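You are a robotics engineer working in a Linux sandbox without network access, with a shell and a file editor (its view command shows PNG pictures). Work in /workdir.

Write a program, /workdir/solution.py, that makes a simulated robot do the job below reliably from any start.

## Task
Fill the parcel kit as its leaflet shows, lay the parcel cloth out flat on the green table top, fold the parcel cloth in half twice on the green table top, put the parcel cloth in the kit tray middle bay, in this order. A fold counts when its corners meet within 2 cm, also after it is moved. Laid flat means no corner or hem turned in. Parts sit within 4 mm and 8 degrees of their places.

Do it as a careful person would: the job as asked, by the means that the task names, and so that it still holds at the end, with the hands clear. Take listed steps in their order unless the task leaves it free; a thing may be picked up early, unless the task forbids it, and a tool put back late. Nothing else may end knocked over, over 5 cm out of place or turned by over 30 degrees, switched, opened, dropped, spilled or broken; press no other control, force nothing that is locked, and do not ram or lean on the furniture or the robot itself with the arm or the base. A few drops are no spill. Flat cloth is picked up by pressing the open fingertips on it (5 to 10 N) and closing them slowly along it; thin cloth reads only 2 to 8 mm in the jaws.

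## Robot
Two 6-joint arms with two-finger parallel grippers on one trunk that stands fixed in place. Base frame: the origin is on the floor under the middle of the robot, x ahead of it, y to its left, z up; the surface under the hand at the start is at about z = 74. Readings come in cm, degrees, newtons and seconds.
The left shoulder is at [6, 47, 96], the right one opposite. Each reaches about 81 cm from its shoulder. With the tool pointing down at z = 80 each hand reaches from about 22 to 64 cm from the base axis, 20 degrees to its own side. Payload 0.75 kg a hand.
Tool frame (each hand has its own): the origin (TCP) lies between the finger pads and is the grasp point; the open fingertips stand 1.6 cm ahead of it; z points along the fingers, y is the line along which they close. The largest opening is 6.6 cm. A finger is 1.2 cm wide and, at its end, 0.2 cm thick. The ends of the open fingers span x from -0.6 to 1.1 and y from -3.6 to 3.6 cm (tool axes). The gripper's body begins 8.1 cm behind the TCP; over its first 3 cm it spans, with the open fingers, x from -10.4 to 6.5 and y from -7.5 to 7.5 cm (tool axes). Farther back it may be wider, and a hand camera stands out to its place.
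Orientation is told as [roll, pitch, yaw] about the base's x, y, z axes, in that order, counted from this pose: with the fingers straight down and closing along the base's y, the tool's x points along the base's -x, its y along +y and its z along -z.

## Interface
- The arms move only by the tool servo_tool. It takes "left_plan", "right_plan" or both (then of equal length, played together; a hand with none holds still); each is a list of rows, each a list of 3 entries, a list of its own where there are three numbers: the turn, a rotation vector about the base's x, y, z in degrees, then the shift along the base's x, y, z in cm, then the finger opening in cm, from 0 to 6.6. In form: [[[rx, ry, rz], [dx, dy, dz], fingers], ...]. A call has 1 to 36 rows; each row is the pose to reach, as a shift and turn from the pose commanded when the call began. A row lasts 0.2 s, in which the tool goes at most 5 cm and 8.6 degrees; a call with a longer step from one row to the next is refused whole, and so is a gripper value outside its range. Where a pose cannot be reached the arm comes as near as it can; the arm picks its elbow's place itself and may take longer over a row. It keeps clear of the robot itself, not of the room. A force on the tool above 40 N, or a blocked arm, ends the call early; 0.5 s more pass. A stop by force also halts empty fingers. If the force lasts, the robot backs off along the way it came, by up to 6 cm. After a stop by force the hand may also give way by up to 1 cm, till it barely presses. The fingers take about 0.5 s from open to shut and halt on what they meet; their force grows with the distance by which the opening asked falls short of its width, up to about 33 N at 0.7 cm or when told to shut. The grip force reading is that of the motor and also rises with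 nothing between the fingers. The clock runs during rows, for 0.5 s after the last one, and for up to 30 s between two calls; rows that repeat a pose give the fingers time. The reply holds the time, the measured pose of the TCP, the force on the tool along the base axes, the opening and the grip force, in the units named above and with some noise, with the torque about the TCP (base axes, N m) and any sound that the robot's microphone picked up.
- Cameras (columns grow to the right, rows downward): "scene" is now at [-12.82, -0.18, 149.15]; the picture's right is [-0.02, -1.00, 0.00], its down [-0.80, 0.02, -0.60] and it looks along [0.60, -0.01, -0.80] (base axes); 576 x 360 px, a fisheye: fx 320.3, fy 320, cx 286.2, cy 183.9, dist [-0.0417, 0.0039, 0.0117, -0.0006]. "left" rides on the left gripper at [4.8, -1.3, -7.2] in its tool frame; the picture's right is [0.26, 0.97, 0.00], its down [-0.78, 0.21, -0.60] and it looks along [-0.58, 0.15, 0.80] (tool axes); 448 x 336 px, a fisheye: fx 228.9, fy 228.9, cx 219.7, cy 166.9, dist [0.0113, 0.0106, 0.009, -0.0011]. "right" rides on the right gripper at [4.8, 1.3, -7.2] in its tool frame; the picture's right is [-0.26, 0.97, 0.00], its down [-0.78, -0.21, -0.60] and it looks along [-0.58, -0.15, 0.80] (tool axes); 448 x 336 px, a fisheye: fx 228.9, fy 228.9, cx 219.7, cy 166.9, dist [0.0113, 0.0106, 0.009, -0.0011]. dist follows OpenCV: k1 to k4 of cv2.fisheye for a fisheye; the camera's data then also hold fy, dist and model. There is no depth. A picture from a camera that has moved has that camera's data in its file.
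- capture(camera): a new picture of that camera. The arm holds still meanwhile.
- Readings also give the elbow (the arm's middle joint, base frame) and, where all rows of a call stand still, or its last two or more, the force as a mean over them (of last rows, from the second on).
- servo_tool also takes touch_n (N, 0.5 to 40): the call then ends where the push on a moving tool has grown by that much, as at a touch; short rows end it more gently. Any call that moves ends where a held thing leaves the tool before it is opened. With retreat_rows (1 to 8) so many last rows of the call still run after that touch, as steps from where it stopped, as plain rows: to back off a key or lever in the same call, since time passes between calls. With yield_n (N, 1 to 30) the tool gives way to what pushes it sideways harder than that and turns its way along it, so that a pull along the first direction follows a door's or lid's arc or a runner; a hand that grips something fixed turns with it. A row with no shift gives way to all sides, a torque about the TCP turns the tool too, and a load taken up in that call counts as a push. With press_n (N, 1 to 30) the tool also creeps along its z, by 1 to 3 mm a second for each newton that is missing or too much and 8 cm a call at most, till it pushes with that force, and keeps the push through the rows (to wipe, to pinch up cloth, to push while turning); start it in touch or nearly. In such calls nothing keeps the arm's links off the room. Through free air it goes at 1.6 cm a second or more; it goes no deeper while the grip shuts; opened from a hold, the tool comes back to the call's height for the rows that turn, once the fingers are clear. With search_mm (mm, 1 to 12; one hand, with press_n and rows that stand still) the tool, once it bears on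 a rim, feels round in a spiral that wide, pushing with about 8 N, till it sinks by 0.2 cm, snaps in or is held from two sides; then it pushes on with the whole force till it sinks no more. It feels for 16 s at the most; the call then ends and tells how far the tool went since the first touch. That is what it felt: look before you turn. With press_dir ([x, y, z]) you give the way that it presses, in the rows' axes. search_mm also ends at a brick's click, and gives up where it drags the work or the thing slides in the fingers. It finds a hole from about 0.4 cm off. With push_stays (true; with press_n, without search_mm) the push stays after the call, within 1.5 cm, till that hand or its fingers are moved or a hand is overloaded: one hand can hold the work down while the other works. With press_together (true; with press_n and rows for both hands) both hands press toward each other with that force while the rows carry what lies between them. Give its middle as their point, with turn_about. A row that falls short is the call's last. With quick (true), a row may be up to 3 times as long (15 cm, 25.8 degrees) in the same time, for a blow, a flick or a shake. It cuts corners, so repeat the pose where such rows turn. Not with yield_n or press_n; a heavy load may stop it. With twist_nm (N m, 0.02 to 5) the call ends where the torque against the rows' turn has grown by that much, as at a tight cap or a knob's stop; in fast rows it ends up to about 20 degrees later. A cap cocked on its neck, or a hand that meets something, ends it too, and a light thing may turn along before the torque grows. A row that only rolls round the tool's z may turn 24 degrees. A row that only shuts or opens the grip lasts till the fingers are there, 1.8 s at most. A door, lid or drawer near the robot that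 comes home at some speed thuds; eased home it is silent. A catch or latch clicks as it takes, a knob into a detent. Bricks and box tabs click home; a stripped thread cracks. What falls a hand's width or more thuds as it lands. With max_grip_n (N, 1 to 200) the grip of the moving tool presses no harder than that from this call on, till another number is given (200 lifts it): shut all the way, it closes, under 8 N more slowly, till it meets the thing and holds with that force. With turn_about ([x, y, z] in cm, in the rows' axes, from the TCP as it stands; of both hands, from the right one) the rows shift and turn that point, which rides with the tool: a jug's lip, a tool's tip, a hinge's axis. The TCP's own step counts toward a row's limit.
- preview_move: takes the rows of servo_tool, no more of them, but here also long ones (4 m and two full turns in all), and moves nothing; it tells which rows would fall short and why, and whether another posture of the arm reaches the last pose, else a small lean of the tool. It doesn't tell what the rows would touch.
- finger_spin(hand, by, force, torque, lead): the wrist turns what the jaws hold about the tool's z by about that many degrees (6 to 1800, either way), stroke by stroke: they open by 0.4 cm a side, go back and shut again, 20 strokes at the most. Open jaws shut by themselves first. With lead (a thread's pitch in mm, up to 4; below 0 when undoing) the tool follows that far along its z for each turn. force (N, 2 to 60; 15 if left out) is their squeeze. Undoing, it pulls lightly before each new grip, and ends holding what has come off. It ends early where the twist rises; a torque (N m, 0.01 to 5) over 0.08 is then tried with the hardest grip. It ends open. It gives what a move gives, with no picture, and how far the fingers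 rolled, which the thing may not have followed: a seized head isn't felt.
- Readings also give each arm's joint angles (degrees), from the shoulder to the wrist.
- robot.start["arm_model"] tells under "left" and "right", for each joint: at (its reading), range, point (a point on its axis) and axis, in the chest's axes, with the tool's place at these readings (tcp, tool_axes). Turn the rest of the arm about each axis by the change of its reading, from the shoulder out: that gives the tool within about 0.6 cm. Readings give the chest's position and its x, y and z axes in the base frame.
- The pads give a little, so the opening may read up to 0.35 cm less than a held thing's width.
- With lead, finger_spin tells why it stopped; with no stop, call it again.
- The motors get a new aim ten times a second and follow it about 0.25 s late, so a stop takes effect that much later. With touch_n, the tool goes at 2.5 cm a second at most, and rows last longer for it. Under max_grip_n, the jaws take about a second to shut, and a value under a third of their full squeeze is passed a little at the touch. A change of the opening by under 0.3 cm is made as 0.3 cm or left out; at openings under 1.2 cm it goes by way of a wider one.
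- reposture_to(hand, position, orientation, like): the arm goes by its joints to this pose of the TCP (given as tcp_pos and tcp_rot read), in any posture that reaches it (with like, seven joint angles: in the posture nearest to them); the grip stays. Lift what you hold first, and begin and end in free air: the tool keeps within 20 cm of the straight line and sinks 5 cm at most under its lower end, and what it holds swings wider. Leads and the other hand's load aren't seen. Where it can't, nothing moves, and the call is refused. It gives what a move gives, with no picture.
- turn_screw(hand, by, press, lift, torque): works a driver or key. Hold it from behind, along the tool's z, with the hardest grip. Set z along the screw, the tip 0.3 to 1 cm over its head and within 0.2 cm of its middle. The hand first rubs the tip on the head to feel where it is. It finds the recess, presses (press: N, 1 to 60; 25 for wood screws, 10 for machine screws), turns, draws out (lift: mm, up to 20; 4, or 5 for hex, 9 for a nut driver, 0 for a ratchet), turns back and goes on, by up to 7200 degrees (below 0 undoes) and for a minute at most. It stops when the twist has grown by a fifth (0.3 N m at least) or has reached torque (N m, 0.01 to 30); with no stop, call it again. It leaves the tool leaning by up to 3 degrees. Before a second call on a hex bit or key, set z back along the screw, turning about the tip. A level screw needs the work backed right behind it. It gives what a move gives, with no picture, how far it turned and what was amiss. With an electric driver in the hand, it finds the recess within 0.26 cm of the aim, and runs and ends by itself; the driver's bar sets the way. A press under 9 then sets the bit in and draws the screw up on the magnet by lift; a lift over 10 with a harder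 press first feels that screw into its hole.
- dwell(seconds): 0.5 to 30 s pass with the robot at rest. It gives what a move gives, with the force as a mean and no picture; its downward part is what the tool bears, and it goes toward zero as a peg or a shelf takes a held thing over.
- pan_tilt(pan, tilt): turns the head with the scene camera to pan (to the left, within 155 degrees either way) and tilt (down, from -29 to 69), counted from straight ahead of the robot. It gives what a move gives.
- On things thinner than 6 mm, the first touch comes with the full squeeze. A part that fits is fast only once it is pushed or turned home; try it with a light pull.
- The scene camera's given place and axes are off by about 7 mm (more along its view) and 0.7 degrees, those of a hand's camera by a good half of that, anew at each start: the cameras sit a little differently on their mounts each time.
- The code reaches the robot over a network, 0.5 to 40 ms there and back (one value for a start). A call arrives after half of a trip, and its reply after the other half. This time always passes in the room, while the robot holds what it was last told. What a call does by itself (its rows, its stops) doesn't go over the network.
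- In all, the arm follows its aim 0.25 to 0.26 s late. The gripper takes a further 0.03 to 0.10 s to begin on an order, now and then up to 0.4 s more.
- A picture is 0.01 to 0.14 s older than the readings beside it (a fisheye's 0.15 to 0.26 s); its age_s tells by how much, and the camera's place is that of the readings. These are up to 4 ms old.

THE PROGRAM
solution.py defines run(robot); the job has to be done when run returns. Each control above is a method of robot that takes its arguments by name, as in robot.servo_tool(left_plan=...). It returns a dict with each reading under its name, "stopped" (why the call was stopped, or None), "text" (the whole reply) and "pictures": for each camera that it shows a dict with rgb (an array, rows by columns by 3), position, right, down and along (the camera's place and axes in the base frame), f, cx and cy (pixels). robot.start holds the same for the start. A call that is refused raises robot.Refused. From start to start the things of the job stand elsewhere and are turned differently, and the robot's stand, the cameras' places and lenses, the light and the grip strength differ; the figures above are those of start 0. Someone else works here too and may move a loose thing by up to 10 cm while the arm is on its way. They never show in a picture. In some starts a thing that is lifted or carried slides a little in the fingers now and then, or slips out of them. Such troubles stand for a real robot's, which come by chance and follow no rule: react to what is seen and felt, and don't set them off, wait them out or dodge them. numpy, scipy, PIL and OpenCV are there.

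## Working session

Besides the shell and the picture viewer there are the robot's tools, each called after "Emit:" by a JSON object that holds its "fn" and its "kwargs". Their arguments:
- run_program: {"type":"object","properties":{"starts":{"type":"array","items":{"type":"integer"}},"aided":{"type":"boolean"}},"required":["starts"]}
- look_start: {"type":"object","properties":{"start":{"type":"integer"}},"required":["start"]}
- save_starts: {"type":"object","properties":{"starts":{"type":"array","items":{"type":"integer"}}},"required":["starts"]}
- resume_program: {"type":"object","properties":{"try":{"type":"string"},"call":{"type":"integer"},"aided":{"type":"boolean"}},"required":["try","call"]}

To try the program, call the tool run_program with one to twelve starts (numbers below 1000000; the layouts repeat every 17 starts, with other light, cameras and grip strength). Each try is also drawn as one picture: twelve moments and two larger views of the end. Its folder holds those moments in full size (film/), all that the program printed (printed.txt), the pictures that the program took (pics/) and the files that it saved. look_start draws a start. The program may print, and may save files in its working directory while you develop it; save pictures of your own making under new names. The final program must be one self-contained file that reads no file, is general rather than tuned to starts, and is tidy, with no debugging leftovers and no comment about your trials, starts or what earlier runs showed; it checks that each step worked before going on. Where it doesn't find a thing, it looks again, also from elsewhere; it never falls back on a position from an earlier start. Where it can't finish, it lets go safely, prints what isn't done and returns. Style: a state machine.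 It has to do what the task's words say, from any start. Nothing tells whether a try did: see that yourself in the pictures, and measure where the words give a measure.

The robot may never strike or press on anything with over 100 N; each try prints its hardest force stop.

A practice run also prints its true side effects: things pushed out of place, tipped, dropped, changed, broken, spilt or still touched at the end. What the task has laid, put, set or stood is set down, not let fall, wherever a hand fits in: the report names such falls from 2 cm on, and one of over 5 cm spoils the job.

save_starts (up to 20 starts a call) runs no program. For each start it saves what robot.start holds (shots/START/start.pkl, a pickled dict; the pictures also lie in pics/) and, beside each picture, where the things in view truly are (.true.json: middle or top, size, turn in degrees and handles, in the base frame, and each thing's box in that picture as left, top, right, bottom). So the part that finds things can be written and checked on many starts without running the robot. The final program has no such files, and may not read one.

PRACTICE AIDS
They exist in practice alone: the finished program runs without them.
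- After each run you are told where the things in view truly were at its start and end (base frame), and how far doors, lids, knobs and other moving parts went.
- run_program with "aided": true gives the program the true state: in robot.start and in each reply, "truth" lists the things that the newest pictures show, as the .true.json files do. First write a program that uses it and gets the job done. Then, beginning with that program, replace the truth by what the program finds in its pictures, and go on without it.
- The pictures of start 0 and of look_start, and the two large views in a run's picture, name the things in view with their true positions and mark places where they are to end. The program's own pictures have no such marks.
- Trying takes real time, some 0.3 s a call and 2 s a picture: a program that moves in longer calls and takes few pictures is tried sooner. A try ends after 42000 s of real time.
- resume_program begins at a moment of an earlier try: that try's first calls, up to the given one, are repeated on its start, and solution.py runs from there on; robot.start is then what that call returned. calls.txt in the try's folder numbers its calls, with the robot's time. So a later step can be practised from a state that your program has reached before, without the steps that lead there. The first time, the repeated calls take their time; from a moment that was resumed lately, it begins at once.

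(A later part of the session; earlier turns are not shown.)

```bash
cd /workdir && cat src/e_find.py src/d_rig.py
```

```text
# ---------------------------------------------------------------- finding things

class Finder:
    """Keeps the places of the things up to date."""

    SIGHTS = ((0, 20, 0, 32), (-85, 10, 0, 27), (-45, 35, 22, 30), (0, -12, 0, 26),
              (45, 35, -22, 30), (90, 10, 0, 27), (140, 5, 0, 28))
    LOOKOUTS = ((26, 0), (26, 22), (26, -22), (48, -14), (48, 10), (28, 45), (60, -10), (45, 40), (55, -40), (30, -60))

    def __init__(self, rig):
        self.rig = rig
        self.tray, self.black, self.pink, self.leaflet = map(Thing, (TRAY, BLACK, PINK, LEAFLET))
        self.parts = [Thing(shape) for shape in (REEL, REEL, BOTTLE, BOTTLE, CANDLE, CANDLE, WAX, WAX, SEAL)]
        self.cloth = Thing(None)
        rig.things = [self.tray, self.black, self.pink, self.leaflet, self.cloth] + self.parts
        self.scene = self.trace = self.hint = None
        self.front = 22.0
        self.low, self.high = np.array([18.5, -80.0]), np.array([75.0, 66.0])

    def loose(self, things):
        return [t for t in things if not t.placed and all(t is not arm.load for arm in self.rig.arms)]

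    def lose(self, thing):
        self.trace, thing.T = thing.middle, None

    def overview(self):
        """Looks over the table with the head's camera and notes what has been moved."""
        self.scene = self.rig.picture()
        score, T = LEAFLET.search([self.scene])
        if self.leaflet.T is None or (score > 0.27 and norm(pos(T) - pos(self.leaflet.T)) > 1.5):
            self.leaflet.T = T
        self.find_heap()
        for thing in self.loose([self.tray, self.black, self.pink]):
            self.follow(thing, self.scene)
            if self.tray.T is None:
                raise Retry("the kit tray is not in sight")
        return self.scene

    def follow(self, slab, scene):
        fit = self.find_slab(slab, scene, 12)
        if fit and (slab.T is None or norm((pos(fit.T) - pos(slab.T))[:2]) > 1.5):
            self.lay(slab, fit.T)

    def find_heap(self):
        chart = Chart(self.low - 4, self.high + 4, 0.5)
        values, seen = chart.draw(self.scene, self.scene.share("cloth", "white", "tinted"), TABLE + 1)
        local = apply(inv(self.leaflet.T), on_table(chart.xy))
        seen &= (local[..., 0] < -1) | (np.abs(local[..., 1]) > LEAFLET.WIDTH / 2 + 1.5)
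        mask = largest(cv2.morphologyEx(np.uint8(seen & (values > 0.4)), cv2.MORPH_OPEN, np.ones((5, 5))), 5)
        if mask.sum() * chart.step ** 2 > 120:
            self.cloth.shape, self.cloth.T = Heap(chart, mask), np.eye(4)

    def find_top(self, views):
        """Notes how far the green top reaches."""
        chart = Chart((17.9, -85), (80, 75), 0.33)
        drawn = [chart.draw(view, view.share("table"), TABLE) for view in views]
        green, seen = sum(values * seen for values, seen in drawn), sum(seen for _, seen in drawn)
        rows, columns = (np.flatnonzero(green.sum(axis) > 0.25 * seen.sum(axis) + 10) for axis in (1, 0))
        if len(rows) and len(columns):
            first, last = chart.place([(rows[0], columns[0]), (rows[-1], columns[-1])])
            self.front = first[0]
            self.low, self.high = np.maximum(self.low, first - 1.5), np.minimum(self.high, last + 1.5)
        log('front', self.front, self.low, self.high)  # DBG

    # ------------------------------------------------------------ the tray and the blocks

    def lay(self, thing, T):
        """Notes the level place of the tray or a block; what sits in it goes along."""
        top = thing.shape.top + 0.4 * (thing is not self.tray and TRAY.beside(self.tray.T, pos(T)) < 0)
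        before, thing.T = thing.T, pose([*pos(T)[:2], top], turn(2, heading(T[:, 0])))
        if thing is self.tray and before is not None:
            for other in self.rig.things:
                if other.placed:
                    other.T = thing.T @ inv(before) @ other.T

    def find_slab(self, thing, view, radius, slack=(0.7, 0.7, 3, 1.5, 1.5, 0.7), reaches=(5, 3, 2, 2), least=None):
        """The best fit near the last known place, or anywhere if there is none."""
        shape, T = thing.shape, thing.T
        if T is None:
            starts = shape.search([view], self.low, self.high, shape.top, np.arange(-90, 90, 4))
        else:
            turns = np.arange(-3, 4) * min(1.0 * radius, 6) + heading(T[:, 0])
            starts = [T] + shape.search([view], pos(T) - radius, pos(T) + radius, T[2, 3], turns, 2)
        fit = max((Fit([view], shape, start, slack, reaches) for start in starts), key=lambda f: f.count)
        log('slab', shape.name, fit.count, fit.quality, fit.T)  # DBG
        least = least or (0.5 if view.arm else 0.25 if shape is TRAY or T is None else 0.6)
        return fit if fit.quality > least and fit.count > 100 * min(least, 0.5) else None

    def find_block(self, block, view, radius=12):
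        """Finds a block again, lying level or resting askew on something; tells whether it did."""
        shape, T = block.shape, block.T
        fits = [self.find_slab(block, view, 1, (0.3, 0.3, 2, 0.5, 0.5, 0.1), least=0.3)]
        if not fits[0] or fits[0].quality < 0.5:
            fits.append(self.find_slab(block, view, radius, (0.3, 0.3, 2, 1.5, 1.5, 0.1), least=0.3))
        fit = max(filter(None, fits), key=lambda f: f.quality, default=None)
        if not fit or fit.quality < 0.5:
            turns = np.arange(-30, 31, 5) + heading(T[:, 0])
            starts = [start @ pose(R=turn(1, tilt)) for z in shape.top + np.array([0.3, 1.6, 3.0])
                      for start in shape.search([view], pos(T) - radius, pos(T) + radius, z, turns, 1) for tilt in (-7, 0, 7)]
            askew = max((Fit([view], shape, start, (3, 3, 3, 1.5, 1.5, 0.8), (8, 5, 3, 2)) for start in starts),
                        key=lambda f: f.count)
            log('askew', askew.count, askew.quality, askew.T)  # DBG
            if askew.count > 35 and askew.quality > (fit.quality + 0.15 if fit else 0.38):
                fit = askew
        if fit:
            self.lay(block, fit.T)
            if fit.T[2, 2] < np.cos(np.radians(2.5)) or fit.T[2, 3] > block.T[2, 3] + 0.7:
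                block.T = fit.T
        return bool(fit)

    def calibrate(self):
        """Looks at the tray and the blocks from many sides, and fits the arms' errors to what is seen."""
        rig, calibration = self.rig, self.rig.calibration
        marks = (self.tray, self.black, self.pink)
        if any(thing.T is None for thing in marks):
            raise Retry("a foam block is not in sight")
        calibration.forget()
        views = [self.scene]

        def note(view):
            for thing in marks:
                if not view.arm or (view.sees(apply(thing.T, thing.shape.lines[:, :3])).mean() > 0.4
                                    and norm(pos(thing.T) - view.eye) < 70):
                    fit = self.find_slab(thing, view, 4, (4, 4, 4, 1.5, 1.5, 1.5), (10, 7, 4, 3, 2)) if view.arm \
                        else self.find_slab(thing, view, 2)
                    if fit:
                        calibration.add(view, thing.shape, fit)

        def sight(goals):
            goals = {arm: goal for arm, goal in goals.items() if goal is not None}
            rig.go_all(goals)
            for arm in goals:
                views.append(rig.picture(arm))
                note(views[-1])
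            calibration.solve()
            for thing in marks:
                thing.T = calibration.marks.get(thing.shape, thing.T)

        note(self.scene)
        for k, (yaw, pitch, roll, distance) in enumerate(self.SIGHTS):
            goals = {}
            for arm in rig.arms:
                near = sorted(marks, key=lambda t: norm(pos(t.T) - arm.shoulder))
                target = pos(near[k % 2 if near[0] is not self.tray else 0].T)
                facing = heading(target - arm.shoulder) + arm.sign * yaw
                goals[arm] = rig.viewpoint(arm, target, distance, facing + np.array([0, -15, 15]),
                                           (pitch, pitch - 12, pitch + 12), (arm.sign * roll,))
            sight(goals)
        for arm, thing in ((rig.right, min(marks[1:], key=lambda t: t.T[1, 3])), (rig.left, self.tray)):
            rig.park(rig.other(arm))
            for side in (-20, 20):
                facing = heading(pos(thing.T) - arm.shoulder) + side
                poses = (rig.viewpoint(arm, pos(thing.T), distance, facing + np.array([0, -10, 10]), (pitch,))
                         for distance in range(28, 65, 4) for pitch in (-20, -32, -44))
                sight({arm: next((T for T in poses if T is not None), None)})
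        log('calibration', calibration.errors[:24].reshape(2, 12), calibration.errors[24:], calibration.misfit.round(1))  # DBG
        log('marks', *[t.T for t in marks])  # DBG
        for arm in rig.arms:
            misfits = [m for m, s in zip(calibration.misfit, calibration.sightings) if s[0].arm is arm]
            if len(misfits) < 6 or np.percentile(misfits, 80) > 8:
                raise Retry(f"the {arm.name} camera's sightings do not agree")
        calibration.forget()
        self.find_top(views)
        return views

    # ------------------------------------------------------------ the small parts

    def free(self, spots, gap, ignore=()):
        points = on_table(spots, 1.0)
        free = ((spots > self.low) & (spots < self.high)).all(1)
        for thing in self.loose([self.black, self.pink] + self.parts) + [self.leaflet]:
            if thing.T is not None and thing not in ignore:
                free &= thing.distance(points) > gap
        return free

    def vacant(self, outlines, thing):
        """Which of these outlines lie on the table, clear of everything but the thing itself."""
        others = [t for t in self.rig.things if t.T is not None and t is not thing]
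        room = np.min([t.distance(on_table(outlines, 1.0)) for t in others] + [TRAY.beside(self.tray.T, outlines)], 0)
        return ((room > 1.5) & (outlines[..., 0] > self.front)).all(-1)

    def candidates(self, thing, views, spots, postures):
        spots = spots[self.free(spots, 0.5, [thing])]
        outside = TRAY.beside(self.tray.T, spots) > 0.3
        middle_bay = (np.abs(apply(inv(self.tray.T), on_table(spots))[:, :2]) < (12, 9)).all(1)
        found = [entry for lying in postures for entry in thing.shape.search(views, spots[outside | middle_bay & lying], lying)]
        return sorted(found, key=lambda entry: -entry[0])

    def refine(self, thing, views, T):
        """Fits a part that rests on the table or in the tray."""
        shape = thing.shape
        if shape.sides == 4 and T[2, 2] > 0.9 and thing.T is not None and thing.standing:
            T = pose(pos(T), thing.T[:3, :3])
        if TRAY.beside(self.tray.T, apply(T, shape.length / 2 * Z)) < 0:
            T = shifted(T, 0.4 * Z)
        spin = 5 if T[2, 2] < 0.9 or shape.sides == 4 else 0.01
        middle = apply(T, shape.length / 2 * Z)
        depth = unit((middle - views[-1].eye) * (1, 1, 0))
        fits = [Fit(views, shape, shifted(T, by * depth), (0.01, 0.01, spin, 0.3, 0.3, 0.01), (6, 4, 2), pose(middle))
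                for by in ((0, -0.7, 0.7) if len(views) == 1 else (0,))]
        thing.T = max(fits, key=lambda fit: fit.count + 3 * (fit is fits[0])).T

    def survey(self, views, postures, least):
        """Seeks the parts whose places are not known; tells whether all are known now."""
        spots = mesh(*(np.arange(a, b, 0.45) for a, b in zip(self.low, self.high)))
        missing = [t for t in self.loose(self.parts) if t.T is None]
        found = []
        for thing in {t.shape: t for t in missing}.values():
            found += [(score, T, thing.shape) for score, T in
                      self.candidates(thing, views, spots, postures or (thing.shape is WAX,))]
        log('survey', [(s.name, round(float(score), 2), pos(T)[:2].round(1).tolist()) for score, T, s in found])  # DBG
        self.hint = None
        for score, T, shape in sorted(found, key=lambda entry: -entry[0]):
            thing = next((t for t in missing if t.shape is shape and t.T is None), None)
            middle = apply(T, shape.length / 2 * Z)[:2]
            if thing and self.free(middle[None], 0.5 if score > 0.42 else 2.0)[0]:
                if score > least:
                    self.refine(thing, [view for view in views if view.arm] or views, T)
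                elif score > 0.25 and self.hint is None:
                    self.hint = middle
        return all(t.T is not None for t in missing)

    def look_around(self, views, postures=None, near=None):
        """Looks from more and more places until every loose part is found."""
        rig = self.rig
        lookouts = ([near[:2]] if near is not None else []) + list(self.LOOKOUTS)
        for k in range(len(lookouts) + 2):
            if self.survey(views, postures, 0.42 if k < 3 else 0.32):
                return True
            spot = self.hint if self.hint is not None and k in (0, 2) or not lookouts else lookouts.pop(0)
            if spot is None:
                break
            arm = min(rig.arms, key=lambda a: norm(a.shoulder[:2] - spot))
            goal = rig.viewpoint(arm, on_table(spot), 30)
            if goal is not None:
                rig.park(rig.other(arm))
                rig.go(arm, goal)
                views = views[-19:] + [rig.picture(arm)]
        return self.survey(views, (False, True), 0.36)

    def track(self, thing, views, fit=True):
        """Finds a loose part again, near its last place or some way off; tells whether it did."""
        shape, lying = thing.shape, not thing.standing
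        here = shape.rate(views, thing.T[None])[0]
        found = self.candidates(thing, views, around(thing.middle, 1.2, 0.2), (lying,)) if fit else []
        if not fit and here > 0.3:
            return True
        if not found or found[0][0] < 0.5:
            wide = self.candidates(thing, views, around(thing.middle, 13, 0.35), (False, True))
            found = [entry for entry in wide if entry[0] > max(0.5, here + 0.3)] or found
        log('track', shape.name, here, [(round(float(s), 2), pos(T)[:2].round(1).tolist(), T[2, 2].round()) for s, T in found])  # DBG
        if not found or found[0][0] < 0.25:
            return False
        self.refine(thing, views, found[0][1])
        return True

    def refresh(self, view):
        """Follows the loose parts that this view shows not to be at their places any more."""
        for thing in self.loose(self.parts):
            if thing.T is not None:
                value, weight = thing.shape.score(view, pos(thing.T)[None], thing.T[None, :3, 2])
                if weight[0] > 0.6 and value[0] < 0.1:
                    self.track(thing, [view], fit=False)


def largest(mask, closing):
    """The largest patch of a mask, without holes."""
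    mask = cv2.morphologyEx(np.uint8(mask), cv2.MORPH_CLOSE, np.ones((closing, closing)))
    outlines = cv2.findContours(mask, cv2.RETR_EXTERNAL, cv2.CHAIN_APPROX_NONE)[0]
    filled = np.zeros_like(mask)
< truncated lines 271-273 >
...turn filled > 0


# ---------------------------------------------------------------- the robot in its room

class Thing:
    """Something on the table or in a hand; T is None while its place is not known."""

    def __init__(self, shape, T=None):
        self.shape, self.T, self.placed = shape, T, False
        self.handled = 0

    def distance(self, points):
        return self.shape.distance(apply(inv(self.T), points))

    @property
    def middle(self):
        return apply(self.T, self.shape.length / 2 * Z) if isinstance(self.shape, Part) else pos(self.T)

    @property
    def top(self):
        return TABLE + (27 if self.shape is LEAFLET else 10)

    @property
    def standing(self):
        return self.T[2, 2] > 0.9


class Rig:
    """Moves the arms clear of what is known to stand about, and takes pictures."""

    def __init__(self, robot):
        self.robot = robot
        self.arms = self.left, self.right = [Arm(name, robot.start) for name in ("left", "right")]
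        self.things = []
        self.calibration = self.reference = None

    def other(self, arm):
        return self.left if arm is self.right else self.right

    def call(self, name, **arguments):
        try:
            reply = getattr(self.robot, name)(**arguments)
        except self.robot.Refused as refusal:
            raise Retry(f"{name} was refused: {refusal}")
        dbg.STATE['n'] += 1; dbg.STATE['t'] = reply.get('time', dbg.STATE['t']); dbg.STATE['truth'] = reply.get('truth') or dbg.STATE.get('truth')  # DBG
        if name == 'servo_tool' and reply['text'].split('time:')[0].strip(): log('TEXT', reply.get('stopped'), reply['text'].split('time:')[0][:300])  # DBG
        if "left_tcp_pos" in reply:
            for arm in self.arms:
                arm.read(reply)
                if reply.get("stopped"):
                    arm.resync()
        return reply

    # ------------------------------------------------------------ moving

    def follow(self, paths, free=True, openings=None, **options):
        """Plays joint paths together, the fingers going evenly to any openings; free: nothing is to be touched."""
        count = max(len(path) for path in paths.values()) + 1
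        grips = {arm: np.full(count, arm.grip) for arm in paths}
        for arm, opening in (openings or {}).items():
            arm.grip = opening
            grips[arm] = np.interp(np.arange(count), (-1, count - 2), (arm.width, opening)).clip(0, OPEN)
        paths = {arm: np.vstack([path] + [path[-1]] * (count - len(path))) for arm, path in paths.items()}
        plans = {arm: arm.commands(path) for arm, path in paths.items()}
        starts, done = {arm: arm.joints for arm in paths}, 0
        while done < count:
            rows = {arm: self.rows(arm, poses[done:done + 36], grips[arm][done:]) for arm, poses in plans.items()}
            length = min(len(r) for r in rows.values())
            reply = self.call("servo_tool", **{arm.name + "_plan": r[:length] for arm, r in rows.items()}, **options)
            if reply["stopped"]:
                return reply["stopped"]
            for arm, r in rows.items():
                spin, shift, _ = r[length - 1]
                arm.command = pose(pos(arm.command) + shift, rot(spin) @ arm.command[:3, :3])
            done += length
            if any(norm(pos(arm.command) - pos(arm.fk(arm.q))) > 5 for arm in paths):
                for arm in paths:
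                    arm.resync()
                return "the arm fell short"
        for arm, path in paths.items():
            if free:
                arm.learn(path[-1] - (path[-4] if count > 3 else starts[arm]))
        return None

    @staticmethod
    def rows(arm, poses, grips):
        """Servo rows to as many of these poses as one call can take."""
        rows, last = [], np.zeros(6)
        for T, grip in zip(poses, grips):
            row = np.r_[rotvec(T[:3, :3] @ arm.command[:3, :3].T), pos(T) - pos(arm.command)]
            excess = max(norm(row[:3] - last[:3]) / 8.4, norm(row[3:] - last[3:]) / 4.9)
            if excess > 1 and rows:
                break
            last = row / max(excess, 1)
            rows.append([last[:3].tolist(), last[3:].tolist(), float(grip)])
        return rows

    def must(self, paths, **options):
        stopped = self.follow(paths, **options)
        if stopped:
            raise Retry(f"a move was stopped: {stopped}")

    def slide(self, arm, *poses, step=3.0, **options):
        """Moves the tool straight through these poses."""
        self.must({arm: self.way(arm, poses, step)}, **options)

    @staticmethod
    def way(arm, poses, step):
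        path = np.vstack([arm.line(A, B, step) for A, B in zip([arm.tcp, *poses], poses)])
        if np.abs(np.diff(np.vstack([arm.joints, path]), axis=0)).max() > 40:
            raise Retry(f"the {arm.name} arm cannot go that way")
        return path

    def glide(self, stops, step=2.0, **options):
        """Moves the tools in step with each other, each straight through its list of poses."""
        stops = {arm: [arm.tcp, *poses] for arm, poses in stops.items()}
        legs = {arm: [(A, pos(B) - pos(A), rotvec(B[:3, :3] @ A[:3, :3].T)) for A, B in zip(poses, poses[1:])]
                for arm, poses in stops.items()}
        rows = np.max([[max(norm(shift) / step, norm(spin) / 6, 1e-3) for _, shift, spin in own]
                       for own in legs.values()], 0)
        ends = np.r_[0, np.cumsum(rows)]
        moments = np.interp(eased(ends[-1]) * ends[-1], ends, np.arange(len(ends)))
        paths = {}
        for arm, own in legs.items():
            index = np.minimum(moments.astype(int), len(own) - 1)
            poses = [pose(pos(own[k][0]) + s * own[k][1], rot(s * own[k][2]) @ own[k][0][:3, :3])
                     for k, s in zip(index, moments - index)]
            paths[arm] = arm.ik(np.array(poses))[0]
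            if np.abs(np.diff(np.vstack([arm.joints, paths[arm]]), axis=0)).max() > 40:
                raise Retry(f"the {arm.name} arm cannot go that way")
        self.must(paths, **options)

    def settle(self, arm, T, point=(0, 0, 0), within=0.06):
        """Corrects the last bit, until this point of the tool is over its place at T."""
        for _ in range(4):
            miss = apply(arm.tcp, point) - apply(T, point)
            log('settle', miss) if VERBOSE else 0  # DBG
            if norm(miss * (1, 1, 0.3)) < within:
                return
            self.must({arm: arm.ik(T)[0][None]})

    def fingers(self, openings, force=200, step=OPEN):
        """Opens or shuts the fingers by so many cm a row; tells whether nothing stopped them."""
        for attempt in range(3):
            count = int(np.ceil(max(abs(opening - arm.width) for arm, opening in openings.items()) / step))
            plans = {}
            for arm, opening in openings.items():
                arm.grip = float(np.clip(opening, 0, OPEN))
                widths = np.r_[np.linspace(min(arm.width, OPEN), arm.grip, count + 1)[1:], arm.grip].clip(0)
                plans[arm.name + "_plan"] = [[[0, 0, 0], [0, 0, 0], width] for width in widths.tolist()]
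            if not self.call("servo_tool", max_grip_n=force, **plans)["stopped"]:
                return attempt == 0
        raise Retry("the fingers keep being stopped")

    # ------------------------------------------------------------ keeping clear

    def clearance(self, arm, poses, opening=None, ignore=(), alone=False, loaded=False):
        """For each tool pose, the arm's least distance from the things, the stand and the other arm."""
        centres, radii = arm.balls(poses, max(arm.width, arm.grip) if opening is None else opening)
        allowance = 2.0 * (radii == 0)
        if loaded and arm.load:
            skin = arm.load.shape.skin
            centres = np.concatenate([centres, apply(poses @ arm.held, skin)], -2)
            radii, allowance = (np.r_[values, np.zeros(len(skin))] for values in (radii, allowance))
        above = (centres[..., 2] - radii - TABLE + allowance).min(-1)
        gaps = box_distance(centres - np.mean(STAND, 0), (STAND[1] - STAND[0]) / 2)
        carried = [a.load for a in self.arms]
        for thing in self.things:
            if thing.T is not None and thing not in ignore and thing not in carried:
                near = centres[..., 2] - radii < thing.top + 4
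                gaps[near] = np.minimum(gaps[near], thing.distance(centres[near]))
        least = np.minimum((gaps - radii).min(-1), above)
        other = self.other(arm)
        if not alone and norm(pos(other.tcp) - pos(other.park)) > 8:
            least = np.minimum(least, apart((centres, radii), other.balls(other.tcp, other.width)))
        return least

    def effort(self, arm, poses, starts, opening, ignore):
        """What it costs to bring the tool from starts to poses; infinite where it cannot."""
        (q, margin), (q_start, margin_start) = arm.ik(poses), arm.ik(starts)
        margin = np.minimum(margin, margin_start)
        able = (margin > 1) & (np.abs(q - q_start).max(-1) < 60)
        gaps = np.full(len(poses), np.inf)
        for share in (0,) if starts is poses else (0, 0.25, 1):
            if able.any():
                ways = shifted(poses[able], share * (pos(starts) - pos(poses))[able])
                gaps[able] = np.minimum(gaps[able], self.clearance(arm, ways, opening, ignore, alone=True))
                able &= gaps > 0.05
        return np.where(able, 1.2 * np.maximum(0, 1.8 - gaps) ** 2 + np.maximum(0, 1 - margin / 10)
                        + np.abs(q[:, 5] - arm.joints[5]) / 250, np.inf)

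    def route(self, arm, goal, ignore=()):
        """A joint path to the goal that keeps clear of everything."""
        here, end = arm.tcp, arm.ik(goal)[0]
        ends = self.clearance(arm, np.array([here, goal]), ignore=ignore, loaded=True)

        def ways():
            yield arm.sweep(arm.joints, end)
            middles = [None] + [arm.ik(pose(arm.shoulder + turn(2, yaw) @ (out, 0, up), tool(yaw)))[0]
                                for out, up in ((28, 8), (22, 14)) for yaw in
                                heading(pos(np.array([here, goal])) - arm.shoulder)]
            for middle, height in itertools.product(middles, (89, 94, 99, 104, 110)):
                A, B = (shifted(T, max(0, height - T[2, 3]) * Z) for T in (here, goal))
                stops, margins = arm.ik(np.array([A, B]))
                if margins.min() > -2:
                    stops = stops if middle is None else [stops[0], middle, stops[1]]
                    yield np.vstack([arm.line(here, A)] * int(A[2, 3] > here[2, 3])
                                    + [arm.sweep(a, b) for a, b in zip(stops, stops[1:])]
                                    + [arm.line(B, goal)] * int(B[2, 3] > goal[2, 3]))

        best = (-np.inf, None)
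        for path in ways():
            fine = np.vstack([path, (path + np.vstack([arm.joints, path[:-1]])) / 2])
            poses = arm.fk(fine)
            wanted = np.minimum(3.0, np.min([gap + 0.12 * norm(pos(poses) - pos(T))
                                             for gap, T in zip(ends, (here, goal))], 0))
            spare = (self.clearance(arm, poses, ignore=ignore, loaded=True) - wanted).min()
            if spare > -0.3:
                return path
            best = max(best, (spare, path), key=lambda entry: entry[0])
        log('route: tight', best[0], ends, here, goal)  # DBG
        if best[0] < -1.5:
            raise Retry(f"no free way for the {arm.name} arm")
        return best[1]

    def go(self, arm, goal, ignore=()):
        self.must({arm: self.route(arm, goal, ignore)})

    def go_all(self, goals):
        """Moves the arms to their goals, together where their ways keep apart."""
        if len(goals) == 2:
            try:
                paths = {arm: self.route(arm, goal) for arm, goal in goals.items()}
            except Retry:
                paths = None
            if paths:
                rows = np.arange(max(map(len, paths.values())))
                balls = [arm.balls(arm.fk(path[np.minimum(rows, len(path) - 1)]), OPEN) for arm, path in paths.items()]
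                if apart(*balls).min() > 3:
                    return self.must(paths)
        for arm in sorted(goals, key=lambda a: -self.clearance(a, goals[a][None])[0]):
            self.go(arm, goals[arm])

    def rise(self, arm):
        """Lifts the tool out from among the things."""
        T = arm.tcp
        if T[2, 3] < 88:
            way = unit(Z - T[:3, 2]) * (90 - T[2, 3])
            self.follow({arm: self.way(arm, [shifted(T, way)], 2.0)})

    def park(self, *arms):
        self.go_all({arm: arm.park for arm in arms if norm(pos(arm.tcp) - pos(arm.park)) > 3})

    # ------------------------------------------------------------ looking

    def picture(self, arm=None):
        """A view from this arm's camera, or from the head."""
        name = arm.name if arm else "scene"
        picture = self.call("capture", camera=name)["pictures"][name]
        if arm:
            view = View(picture, arm.tcp @ arm.mount, self.reference)
            view.arm, view.q = arm, arm.q
            view.hide_fingers(arm.tcp, arm.width)
            if arm.width > OPEN - 0.2:
                arm.sight = copy.copy(view)
                view.hidden = view.hidden.copy()
        else:
            self.calibration = self.calibration or Calibration(self.arms, camera_pose(picture))
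            view = View(picture, self.calibration.scene, self.reference)
            self.reference = view.reference
        for seen in self.arms:
            if seen is not arm:
                centres, radii = seen.balls(seen.tcp, seen.width)
                view.hide_balls(centres, np.maximum(radii, 0.5))
        return view

    def viewpoint(self, arm, target, distance, yaws=range(-165, 181, 15), pitches=(15, 0, 30, -15, -30, -45),
                  rolls=(0,), points=None):
        """A tool pose from which the camera has the target, and most of the points, in the free part of its picture."""
        angles = mesh(yaws, pitches, rolls)
        R = tool(*angles.T)
        poses = pose(target - R @ (distance * unit(np.array([-0.25, 0, 1])) + pos(arm.mount)), R)
        q, margin = arm.ik(poses)
        cost = (np.abs(q - arm.joints).max(1) / 90 + np.abs(angles[:, 1] - pitches[0]) / 30
                + 100 * (margin < 3) + 100 * (self.clearance(arm, poses, loaded=True) < 3))
        for k in np.flatnonzero(cost < 100) if points is not None else ():
            arm.sight.frame = poses[k] @ arm.mount
            cost[k] += 20 * (1 - arm.sight.sees(points).mean())
        return poses[cost.argmin()] if cost.min() < 100 else None


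def apart(one, two):
    """The least gap between two sets of balls."""
    (a, ra), (b, rb) = one, two
    square = (a * a).sum(-1)[..., None] + (b * b).sum(-1)[..., None, :] - 2 * a @ np.swapaxes(b, -1, -2)
    return (np.sqrt(np.maximum(square, 0)) - ra[:, None] - rb).min((-1, -2))
```

```bash
cd /workdir && echo ==== 18; grep -n "RETRY\|gum bottle" runs/014_start18/log.txt | cut -c1-260 | head -40
```

```text
==== 18
40:[35 70] survey ((thread reel 0.86 (36.10 5.30)) (thread reel 0.85 (48.30 8.50)) (thread reel 0.31 (36.60 8.00)) (thread reel 0.29 (36.60 2.60)) (gum bottle 0.54 (62.20 2.60)) (gum bottle 0.54 (27.60 -19.00)) (gum bottle 0.18 (47.80 -1.40)) (candle 0.67 (50.
43:[35 70] gum bottle P(62.58 2.71 74.00|x -0.0|z 0.000 0.000 1.000) mine-true [0.68 0.51 0.05] true [61.9, 2.2, 77.9] yaw 175.0 tilt 0
44:[35 70] gum bottle P(27.26 -18.55 74.00|x -0.0|z -0.000 -0.000 1.000) mine-true [0.96 0.55 0.05] true [26.3, -19.1, 77.9] yaw 176.0 tilt 0
151:[147 300] plan gum bottle P(27.26 -18.55 74.00|x -0.0|z -0.000 -0.000 1.000) 0.03 right (P(27.36 -18.38 79.50|x -120.0|z 0.000 0.000 -1.000) seat)
152:[149 303] track gum bottle 0.60 ((0.75 (26.90 -19.10) 1.00))
153:[149 303] spot gum bottle P(27.21 -18.65 74.00|x 0.0|z -0.000 0.000 1.000) [-0.04 -0.1  -0.  ] mine-true [0.91 0.45 0.05] true [26.3, -19.1, 77.9] yaw 176.0 tilt 0 grasp P(27.36 -18.38 79.50|x -120.0|z 0.000 0.000 -1.000)
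154:[151 307] grip gum bottle 3.01 3.20 [0.5 1.  3.6]
155:[153 309] inspect gum bottle ((42 0.62 [ 0.02 -0.03  0.01] [ 0.37  0.05 -0.  ]) (43 0.61 [-0.02 -0.06  0.02] [ 0.74 -0.2  -0.  ]))
158:[155 313] inspect gum bottle ((47 0.75 [ 0.04 -0.04  0.  ] [0.45 0.07 0.  ]) (45 0.70 [ 0.03 -0.05 -0.01] [ 0.76 -0.26  0.  ]))
163:[161 321] shows gum bottle 0.67 0.61
164:[161 321] seated gum bottle mine-true [1.03 0.43 0.05] true [35.5, -30.6, 78.3] yaw 146.0 tilt 0
166:[161 321] plan gum bottle P(62.58 2.71 74.00|x -0.0|z 0.000 0.000 1.000) inf None (None None)
180:[174 345] plan gum bottle P(62.58 2.71 74.00|x -0.0|z 0.000 0.000 1.000) inf None (None None)
192:[187 372] plan gum bottle P(62.58 2.71 74.00|x -0.0|z 0.000 0.000 1.000) inf None (None None)
205:[199 388] plan gum bottle P(62.58 2.71 74.00|x -0.0|z 0.000 0.000 1.000) inf None (None None)
217:[211 404] plan gum bottle P(62.58 2.71 74.00|x -0.0|z 0.000 0.000 1.000) inf None (None None)
229:[223 420] plan gum bottle P(62.58 2.71 74.00|x -0.0|z 0.000 0.000 1.000) inf None (None None)
291:[369 725] RETRY the hands cannot carry the cloth that way
```

```bash
cd /workdir && echo ==== 26; grep -n "RETRY\|candle" runs/014_start26/log.txt | grep -v "survey" | cut -c1-260 | head -40
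```

```text
==== 26
44:[35 68] candle P(25.67 10.76 74.01|x 0.0|z -0.000 -0.000 1.000) mine-true [-0.03  0.16 -0.19] true [25.7, 10.6, 78.2] yaw -56.0 tilt 0
45:[35 68] candle P(41.37 -24.51 74.01|x -0.0|z 0.000 0.000 1.000) mine-true [ 0.27  0.19 -0.19] true [41.1, -24.7, 78.2] yaw -102.0 tilt 0
166:[159 347] track candle 0.00 ((0.52 (44.00 -13.70) 0.00))
178:[173 382] track candle -0.03 ()
215:[212 460] track candle 0.05 ()
232:[227 483] track candle -0.00 ()
268:[265 555] plan candle P(25.67 10.76 74.01|x 0.0|z -0.000 -0.000 1.000) 0.63 right (P(25.75 10.84 81.05|x -135.0|z 0.183 0.183 -0.966) seat)
269:[267 560] track candle 0.81 ((0.83 (25.70 10.40) 1.00))
270:[267 560] spot candle P(25.74 10.71 74.00|x 0.0|z 0.000 0.000 1.000) [ 0.07 -0.05 -0.  ] mine-true [ 0.04  0.11 -0.2 ] true [25.7, 10.6, 78.2] yaw -56.0 tilt 0 grasp P(25.75 10.84 81.05|x -135.0|z 0.183 0.183 -0.966)
272:[269 565] grip candle 1.92 2.00 [-0.8 -3.1  0.7]
273:[271 566] inspect candle ((30 0.52 [-0.02  0.   -0.01] [ 0.15  0.08 -0.  ]) (42 0.72 [ 0.01 -0.   -0.37] [ 1.17 -0.15 -0.  ]))
276:[273 574] inspect candle ((29 0.46 [ 0.01  0.08 -0.  ] [-0.33  0.08  0.  ]) (44 0.72 [0.06 0.09 0.41] [-0.57 -1.04  0.02]))
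280:[275 576] inspect candle ((46 0.75 [ 0.01  0.   -0.01] [-0.05  0.17  0.  ]) (49 0.80 [0.03 0.01 0.  ] [-0.13  0.46  0.  ]))
286:[282 585] shows candle 0.75 0.58
287:[282 585] seated candle mine-true [ 0.57  0.06 -0.2 ] true [49.3, -57.4, 78.6] yaw -130.0 tilt 0
289:[282 585] plan candle P(43.30 -13.41 75.00|x -5.8|z 1.000 0.022 0.000) 4.10 right (P(48.23 -13.57 76.27|x -174.4|z -0.346 0.188 -0.919) set down)
290:[284 590] track candle 0.04 ((0.25 (44.30 -10.50) 0.00) (0.17 (46.70 -17.30) 0.00))
291:[284 590] RETRY the candle is not where it was
297:[287 598] plan candle P(32.84 -4.64 75.00|x -169.2|z -0.786 -0.618 0.000) 9.67 right (P(29.64 -7.16 75.96|x -141.8|z -0.269 -0.211 -0.940) set down)
298:[289 605] track candle 0.70 ((0.73 (32.80 -4.70) 0.00))
299:[289 605] spot candle P(32.78 -4.79 75.00|x 173.6|z -0.794 -0.607 0.000) [-0.06 -0.15  0.  ] mine-true [0.3  0.28 0.  ] true [29.3, -7.5, 75.0] yaw -53.0 tilt 90 grasp P(29.64 -7.16 75.96|x -141.8|z -0.269 -0.211 -0.940)
300:[291 610] grip candle 1.90 2.00 [-3.4 -5.   3.3]
301:[293 612] inspect candle ((36 0.55 [ 0.03  0.09 -0.03] [-0.04 -0.14 -0.  ]) (45 0.69 [ 0.08  0.11 -0.08] [-0.1   0.11  0.  ]))
304:[293 612] RETRY no free spot for the candle
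308:[296 620] RETRY no free spot for the candle
312:[297 620] RETRY no free spot for the candle
316:[298 620] RETRY no free spot for the candle
333:[343 707] RETRY the hands cannot carry the cloth that way
335:[343 707] RETRY the hands cannot carry the cloth that way
337:[343 707] RETRY the hands cannot carry the cloth that way
339:[343 707] RETRY the hands cannot carry the cloth that way
341:[343 707] RETRY the hands cannot carry the cloth that way
343:[343 707] RETRY the hands cannot carry the cloth that way
345:[343 707] RETRY the hands cannot carry the cloth that way
347:[343 707] RETRY the hands cannot carry the cloth that way
349:[343 707] RETRY the hands cannot carry the cloth that way
351:[343 707] RETRY the hands cannot carry the cloth that way
353:[343 707] RETRY the hands cannot carry the cloth that way
```

```bash
cd /workdir && sed -n 166,192p runs/014_start18/log.txt | cut -c1-300; echo; sed -n 155,180p runs/014_start26/log.txt | cut -c1-280; echo ...; sed -n 288,320p runs/014_start26/log.txt | cut -c1-300
```

```text
[161 321] plan gum bottle P(62.58 2.71 74.00|x -0.0|z 0.000 0.000 1.000) inf None (None None)
[161 321] plan candle P(48.48 15.39 74.01|x 0.0|z 0.000 -0.000 1.000) 4.79 left (P(48.56 15.31 81.05|x 135.0|z 0.183 -0.183 -0.966) set down)
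[164 330] track candle 0.80 ((0.81 (48.70 15.60) 1.00))
[164 330] spot candle P(48.53 15.49 74.00|x 0.0|z 0.000 -0.000 1.000) [ 0.05  0.1  -0.01] mine-true [ 0.53  0.69 -0.2 ] true [48.0, 14.8, 78.2] yaw -116.0 tilt 0 grasp P(48.56 15.31 81.05|x 135.0|z 0.183 -0.183 -0.966)
[165 332] learn: outlier left [ 0.01 -0.46  0.84 -0.06 -0.51 -0.07]
[166 334] grip candle 1.89 2.00 [-1.3  0.6  1.6]
[168 336] inspect candle ((42 0.71 [-0.16  0.09  0.  ] [-0.21 -0.6   0.  ]) (46 0.75 [-0.18  0.07 -0.26] [-0.14 -1.69  0.  ]))
[168 336]    held False mine-true [ 0.53  0.62 -0.24] true [47.9, 14.9, 82.4] yaw -116.0 tilt 1
[168 336] STATE set down CHECKPOINT 168 48.00 -57.85 335.80
[170 338] inspect candle ((34 0.58 [-0.19  0.08 -0.01] [-0.28 -0.39  0.  ]) (46 0.77 [-0.18  0.06 -0.26] [-0.06 -2.28 -0.  ]))
[170 338]    held True mine-true [ 0.64  0.75 -0.01] true [38.5, -3.9, 82.2] yaw -131.0 tilt 1
[171 340] learn: outlier left [-0.11 -0.46  0.67  0.17 -0.49 -0.11]
[172 342] set down P(39.00 -3.00 74.00|x -15.0|z 0.000 0.000 1.000) [ 0.09 -0.12  0.24] [-7.6 11.2  2.2] P(39.09 -3.27 80.74|x 120.0|z 0.114 -0.199 -0.973)
[174 345] STATE take CHECKPOINT 174 38.01 -57.87 345.20
[174 345] plan gum bottle P(62.58 2.71 74.00|x -0.0|z 0.000 0.000 1.000) inf None (None None)
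[174 345] plan parcel seal P(44.27 -12.96 74.02|x 0.0|z -0.000 -0.000 1.000) 4.28 right (P(44.37 -12.79 80.92|x -120.0|z 0.000 0.000 -1.000) set down)
[177 357] track parcel seal 0.65 ((0.68 (44.50 -12.80) 1.00))
[177 357] spot parcel seal P(44.27 -12.81 74.00|x -0.0|z 0.000 0.000 1.000) [-0.    0.16 -0.02] mine-true [1.07 0.69 0.  ] true [43.2, -13.5, 78.2] yaw -95.0 tilt 0 grasp P(44.37 -12.79 80.92|x -120.0|z 0.000 0.000 -1.000)
[179 361] grip parcel seal 2.30 2.34 [-1.3 -1.6  3.5]
[181 363] inspect parcel seal ((17 0.31 [ 0.03  0.03 -0.01] [-0.19  0.28  0.  ]) (29 0.63 [ 0.11  0.08 -0.43] [-0.47 -1.2  -0.  ]))
[181 363]    held True mine-true [0.84 0.66 0.32] true [43.4, -13.7, 82.9] yaw -95.0 tilt 2
[181 363] STATE set down CHECKPOINT 181 24.11 -13.94 363.10
[183 365] inspect parcel seal ((30 0.64 [ 0.01 -0.01 -0.01] [-0.03  0.07 -0.  ]) (33 0.72 [ 0.03 -0.01 -0.14] [ 0.11 -0.52 -0.  ]))
[183 365]    held False mine-true [0.9  0.53 0.27] true [35.1, -20.2, 81.0] yaw -94.0 tilt 2
[185 368] set down P(36.00 -19.50 74.00|x 0.0|z 0.000 0.000 1.000) [0.15 0.23 0.4 ] [-4.4 -5.   9.8] P(36.27 -19.07 80.47|x -119.9|z -0.001 -0.020 -1.000)
[187 372] STATE take CHECKPOINT 187 24.09 -19.79 371.50
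[187 372] plan gum bottle P(62.58 2.71 74.00|x -0.0|z 0.000 0.000 1.000) inf None (None None)

[149 315] learn: outlier left [ 0.01 -0.78 -0.18 -0.54 -0.65 -0.  ]
[150 317] set down P(31.50 -7.50 74.00|x 15.0|z 0.000 0.000 1.000) [ 0.4  -0.62  1.67] [-1.9  3.4 15.7] P(31.80 -7.61 79.92|x 150.0|z 0.238 -0.133 -0.962)
[152 320] STATE take CHECKPOINT 152 29.66 -57.14 320.10
[152 320] plan thread reel P(31.50 -7.50 74.00|x 15.0|z 0.000 0.000 1.000) 0.10 right (P(31.64 -7.36 79.80|x -135.0|z 0.000 0.000 -1.000) seat)
[155 333] track thread reel -0.02 ((0.85 (36.30 -12.70) 0.00) (0.73 (31.80 -9.20) 1.00) (0.62 (34.30 -11.40) 1.00) (0.54 (35.30 -10.90) 0.00))
[155 333] spot thread reel P(35.89 -12.58 75.68|x 124.7|z -0.642 0.767 0.000) [ 4.39 -5.08  1.68] mine-true [ 0.2   0.19 -0.02] true [33.7, -10.4, 75.7] yaw 39.0 tilt 90 grasp P(31.64 -7.36 79.80|x -135.0|z 0.000 0.000 -1.000)
[155 333] track gum bottle -0.01 ((0.54 (44.60 -16.40) 0.00))
[155 333] STATE take CHECKPOINT 155 24.13 -7.67 332.70
[155 333] plan thread reel P(35.89 -12.58 75.68|x 124.7|z -0.642 0.767 0.000) 11.24 left (P(32.50 -8.85 76.61|x 121.7|z 0.499 -0.330 -0.801) set down)
[159 347] track thread reel 0.69 ((0.80 (36.50 -13.60) 0.00) (0.60 (35.30 -12.20) 0.00))
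[159 347] spot thread reel P(36.24 -13.05 75.68|x 145.5|z -0.636 0.772 0.000) [ 0.35 -0.47 -0.  ] mine-true [ 0.57 -0.26 -0.02] true [33.7, -10.4, 75.7] yaw 39.0 tilt 90 grasp P(32.50 -8.85 76.61|x 121.7|z 0.499 -0.330 -0.801)
[159 347] track candle 0.00 ((0.52 (44.00 -13.70) 0.00))
[161 352] grip thread reel 3.30 3.36 [-2.2  7.6  3.9]
[163 354] inspect thread reel ((29 0.40 [-0.09  0.01 -0.05] [-0.16 -0.57 -0.  ]) (50 0.68 [ 0.19  0.03 -0.39] [-0.61 -2.61 -0.  ]))
[163 354]    held True mine-true [0.35 0.01 0.08] true [33.7, -10.2, 80.2] yaw 40.0 tilt 90
[163 354] STATE set down CHECKPOINT 163 32.92 -57.14 353.80
[166 364] inspect thread reel ((28 0.41 [-0.02 -0.02  0.04] [0.16 0.52 0.  ]) (38 0.59 [ 0.18 -0.05 -0.03] [0.65 3.58 0.  ]))
[166 364]    held True mine-true [0.18 0.15 0.01] true [44.8, -4.6, 80.4] yaw 145.0 tilt 175
[168 366] set down P(45.00 -4.50 74.00|x -75.0|z 0.000 0.000 1.000) [ 0.08 -0.09  0.55] [-5.7  4.5  6.4] P(44.94 -3.88 78.68|x -86.9|z 0.044 -0.812 -0.581)
[170 370] STATE take CHECKPOINT 170 45.05 -57.15 370.40
[170 370] plan thread reel P(45.00 -4.50 74.00|x -75.0|z 0.000 0.000 1.000) 0.50 right (P(45.14 -4.36 79.80|x -135.0|z 0.000 0.000 -1.000) seat)
[173 382] track thread reel -0.05 ((0.79 (43.40 -3.40) 0.00) (0.76 (43.60 -2.80) 1.00) (0.61 (44.00 0.00) 1.00) (0.55 (43.80 -1.30) 0.00) (0.52 (43.10 -5.50) 0.00))
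[173 382] spot thread reel P(43.70 -3.62 75.68|x -99.7|z 0.096 0.995 -0.000) [-1.3   0.88  1.68] mine-true [ 0.2   0.27 -1.42] true [43.8, -0.8, 77.1] yaw 108.0 tilt 113 grasp P(45.14 -4.36 79.80|x -135.0|z 0.000 0.000 -1.000)
[173 382] track candle -0.03 ()
[173 382] STATE take CHECKPOINT 173 24.08 -4.64 381.60
[173 382] plan thread reel P(43.70 -3.62 75.68|x -99.7|z 0.096 0.995 -0.000) 13.75 left (P(44.21 1.72 76.14|x -95.5|z -0.055 -0.571 -0.819) set down)
...
[282 585] STATE take CHECKPOINT 282 23.90 -57.77 585.00
[282 585] plan candle P(43.30 -13.41 75.00|x -5.8|z 1.000 0.022 0.000) 4.10 right (P(48.23 -13.57 76.27|x -174.4|z -0.346 0.188 -0.919) set down)
[284 590] track candle 0.04 ((0.25 (44.30 -10.50) 0.00) (0.17 (46.70 -17.30) 0.00))
[284 590] RETRY the candle is not where it was
[284 590] STATE recover CHECKPOINT 284 23.90 -14.91 590.40
[285 593] learn: outlier right [ 0.09 -2.56  2.43 -0.24 -0.73 -0.57]
[287 598] slab kit tray 90 0.25 P(40.50 -38.79 77.08|x -0.5|z -0.001 0.000 1.000)
[287 598] survey ((candle 0.63 (33.10 -4.00)) (candle 0.48 (31.30 -5.80)) (candle 0.44 (63.20 46.70)) (candle 0.41 (62.80 -11.20)) (candle 0.39 (30.50 -5.30)) (candle 0.38 (39.90 4.20)) (candle 0.34 (45.80 -15.60)) (candle 0.34 (57.90 2.80)))
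[287 598] STATE take CHECKPOINT 287 23.90 -57.09 597.70
[287 598] plan candle P(32.84 -4.64 75.00|x -169.2|z -0.786 -0.618 0.000) 9.67 right (P(29.64 -7.16 75.96|x -141.8|z -0.269 -0.211 -0.940) set down)
[289 605] track candle 0.70 ((0.73 (32.80 -4.70) 0.00))
[289 605] spot candle P(32.78 -4.79 75.00|x 173.6|z -0.794 -0.607 0.000) [-0.06 -0.15  0.  ] mine-true [0.3  0.28 0.  ] true [29.3, -7.5, 75.0] yaw -53.0 tilt 90 grasp P(29.64 -7.16 75.96|x -141.8|z -0.269 -0.211 -0.940)
[291 610] grip candle 1.90 2.00 [-3.4 -5.   3.3]
[293 612] inspect candle ((36 0.55 [ 0.03  0.09 -0.03] [-0.04 -0.14 -0.  ]) (45 0.69 [ 0.08  0.11 -0.08] [-0.1   0.11  0.  ]))
[293 612]    held True mine-true [0.3  0.26 0.1 ] true [29.3, -7.7, 79.8] yaw -53.0 tilt 90
[293 612] STATE set down CHECKPOINT 293 23.90 -7.83 611.70
[293 612] RETRY no free spot for the candle
[293 612] STATE recover CHECKPOINT 293 23.90 -7.83 611.70
[296 620] slab kit tray 91 0.26 P(40.53 -38.80 77.05|x -0.4|z -0.002 -0.000 1.000)
[296 620] STATE set down CHECKPOINT 296 23.90 -57.27 619.50
[296 620] RETRY no free spot for the candle
[296 620] STATE recover CHECKPOINT 296 23.90 -57.27 619.50
[297 620] slab kit tray 85 0.24 P(40.57 -38.83 76.98|x -0.4|z -0.002 0.000 1.000)
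[297 620] STATE set down CHECKPOINT 297 23.90 -57.27 619.50
[297 620] RETRY no free spot for the candle
[297 620] STATE recover CHECKPOINT 297 23.90 -57.27 619.50
[298 620] slab kit tray 93 0.26 P(40.63 -38.87 76.91|x -0.4|z -0.002 0.002 1.000)
[298 620] STATE set down CHECKPOINT 298 23.90 -57.27 619.50
[298 620] RETRY no free spot for the candle
[298 620] STATE recover CHECKPOINT 298 23.90 -57.27 619.50
[299 620] slab kit tray 87 0.24 P(40.59 -38.84 76.96|x -0.4|z -0.002 0.000 1.000)
[299 620] STATE give up CHECKPOINT 299 23.90 -57.27 619.50
[302 637] STATE finish CHECKPOINT 302 23.90 -57.31 636.90
```

```bash
cd /workdir && cat dev/ck.py dev/t23.py; ls runs/014_start18/keep | head -50 | tr '\n' ' '
```

```text
# load a checkpoint offline: job=load('009_start15',36)
import sys,pickle,json,glob,time; sys.path.insert(0,'/workdir/dev')
import dbg; dbg.QUIET[0]=True
import lib; from lib import *
from PIL import Image
from cam import mont
class R:
    class Refused(Exception): pass
def load(run,n):
    fs=sorted(glob.glob(f'/workdir/runs/{run}/keep/ck*.pkl')); f=[f for f in fs if int(f[-8:-4])<=n][-1]
    return dbg.restore(f,R(),vars(lib))[0]
def shot(job,run,name):
    """the program's picture pics/NAME as a view"""
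    p=json.load(open(f'/workdir/runs/{run}/pics/{name}.json')); p['rgb']=np.array(Image.open(f'/workdir/runs/{run}/pics/{name}.png').convert('RGB')); return p
def view_at(run,n,width=6.6,job=None):
    d=f'/workdir/runs/{run}'; caps=[int(l.split()[0]) for l in open(d+'/calls.txt') if ' capture' in l]
    pics=[f.split('/')[-1][:-4] for f in sorted(glob.glob(d+'/pics/*.png')) if '/000_' not in f]
    job=job or load(run,n-1); name=pics[caps.index(n)]; p=shot(job,run,name)
    if 'scene' in name: return job,View(p,job.rig.calibration.scene if job.rig.calibration else camera_pose(p),job.rig.reference)
    a=getattr(job.rig,name[4:]); m0=job.rig.calibration.mounts[job.rig.arms.index(a)]
    st=pickle.load(open(f'/workdir/shots/{int(run.split("start")[1])}/start.pkl','rb')); a0=Arm(a.name,st)
    off=pos(camera_pose(st['pictures'][a.name]))-pos(a0.fk(a0.q)@m0)
    a.q=a.ik(shifted(camera_pose(p),-off)@inv(m0))[0]
    v=View(p,a.tcp@a.mount,job.rig.reference); v.arm=a; v.hide_fingers(a.tcp,width); return job,v
# the kit states on the kinematic stand-in (perception stubbed)
import sys,time; sys.path.insert(0,'/workdir/dev')
import fake,dbg,lib; from lib import *
G=vars(lib); dbg.ECHO[0]=False; dbg.QUIET[0]=True; L=[]
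lib.log=lambda *a: L.append(a)
for s in eval(sys.argv[1]):
    job=fake.make(G,s,False); kit=job.kit; lib.holds=lambda a,sh: True
    real_sight,real_shows,real_spot=kit.sight_host,kit.shows,kit.spot
    def guard(f,keep):
        def g(*a):
            saved=[(t,None if t.T is None else t.T.copy()) for t in job.rig.things]
            try: f(*a)
            except Retry as e: pass
            for t,T in saved: t.T=T
            return True
        return g
    kit.sight_host=guard(real_sight,0); kit.shows=guard(real_shows,0); kit.spot=guard(real_spot,0); job.finder.refresh=lambda v:None
    def insp(arm):
        arm.load.T=arm.tcp@arm.held; v=job.rig.picture(arm); v.hide(apply(arm.load.T,arm.load.shape.skin),5); return v
    kit.inspect=insp
    st='take'; out=[]
    while job.progress<3 and len(out)<14:
        t0=time.process_time()
        try: n=job.STATES[st](job)
        except Retry as e: n='recover'; out.append('RETRY '+str(e)); break
        out.append('%s %.0f'%(st,time.process_time()-t0)); st=n
    print(s,out,[dbg.fmt(a[1:]) for a in L if a[0] in ('vantage',)],'t',job.rig.robot.t); L.clear()
ck0000.pkl ck0003.pkl ck0035.pkl ck0041.pkl ck0051.pkl ck0066.pkl ck0073.pkl ck0083.pkl ck0098.pkl ck0105.pkl ck0117.pkl ck0125.pkl ck0131.pkl ck0138.pkl ck0147.pkl ck0153.pkl ck0161.pkl ck0168.pkl ck0174.pkl ck0181.pkl ck0187.pkl ck0193.pkl ck0199.pkl ck0205.pkl ck0211.pkl ck0217.pkl ck0223.pkl ck0229.pkl ck0235.pkl ck0237.pkl ck0243.pkl ck0276.pkl ck0286.pkl ck0305.pkl ck0309.pkl ck0326.pkl ck0337.pkl ck0369.pkl ck0372.pkl ck0380.pkl ck0405.pkl ck0409.pkl inspect0041.pkl inspect0043.pkl inspect0052.pkl inspect0054.pkl inspect0060.pkl inspect0073.pkl inspect0075.pkl inspect0084.pkl 
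```

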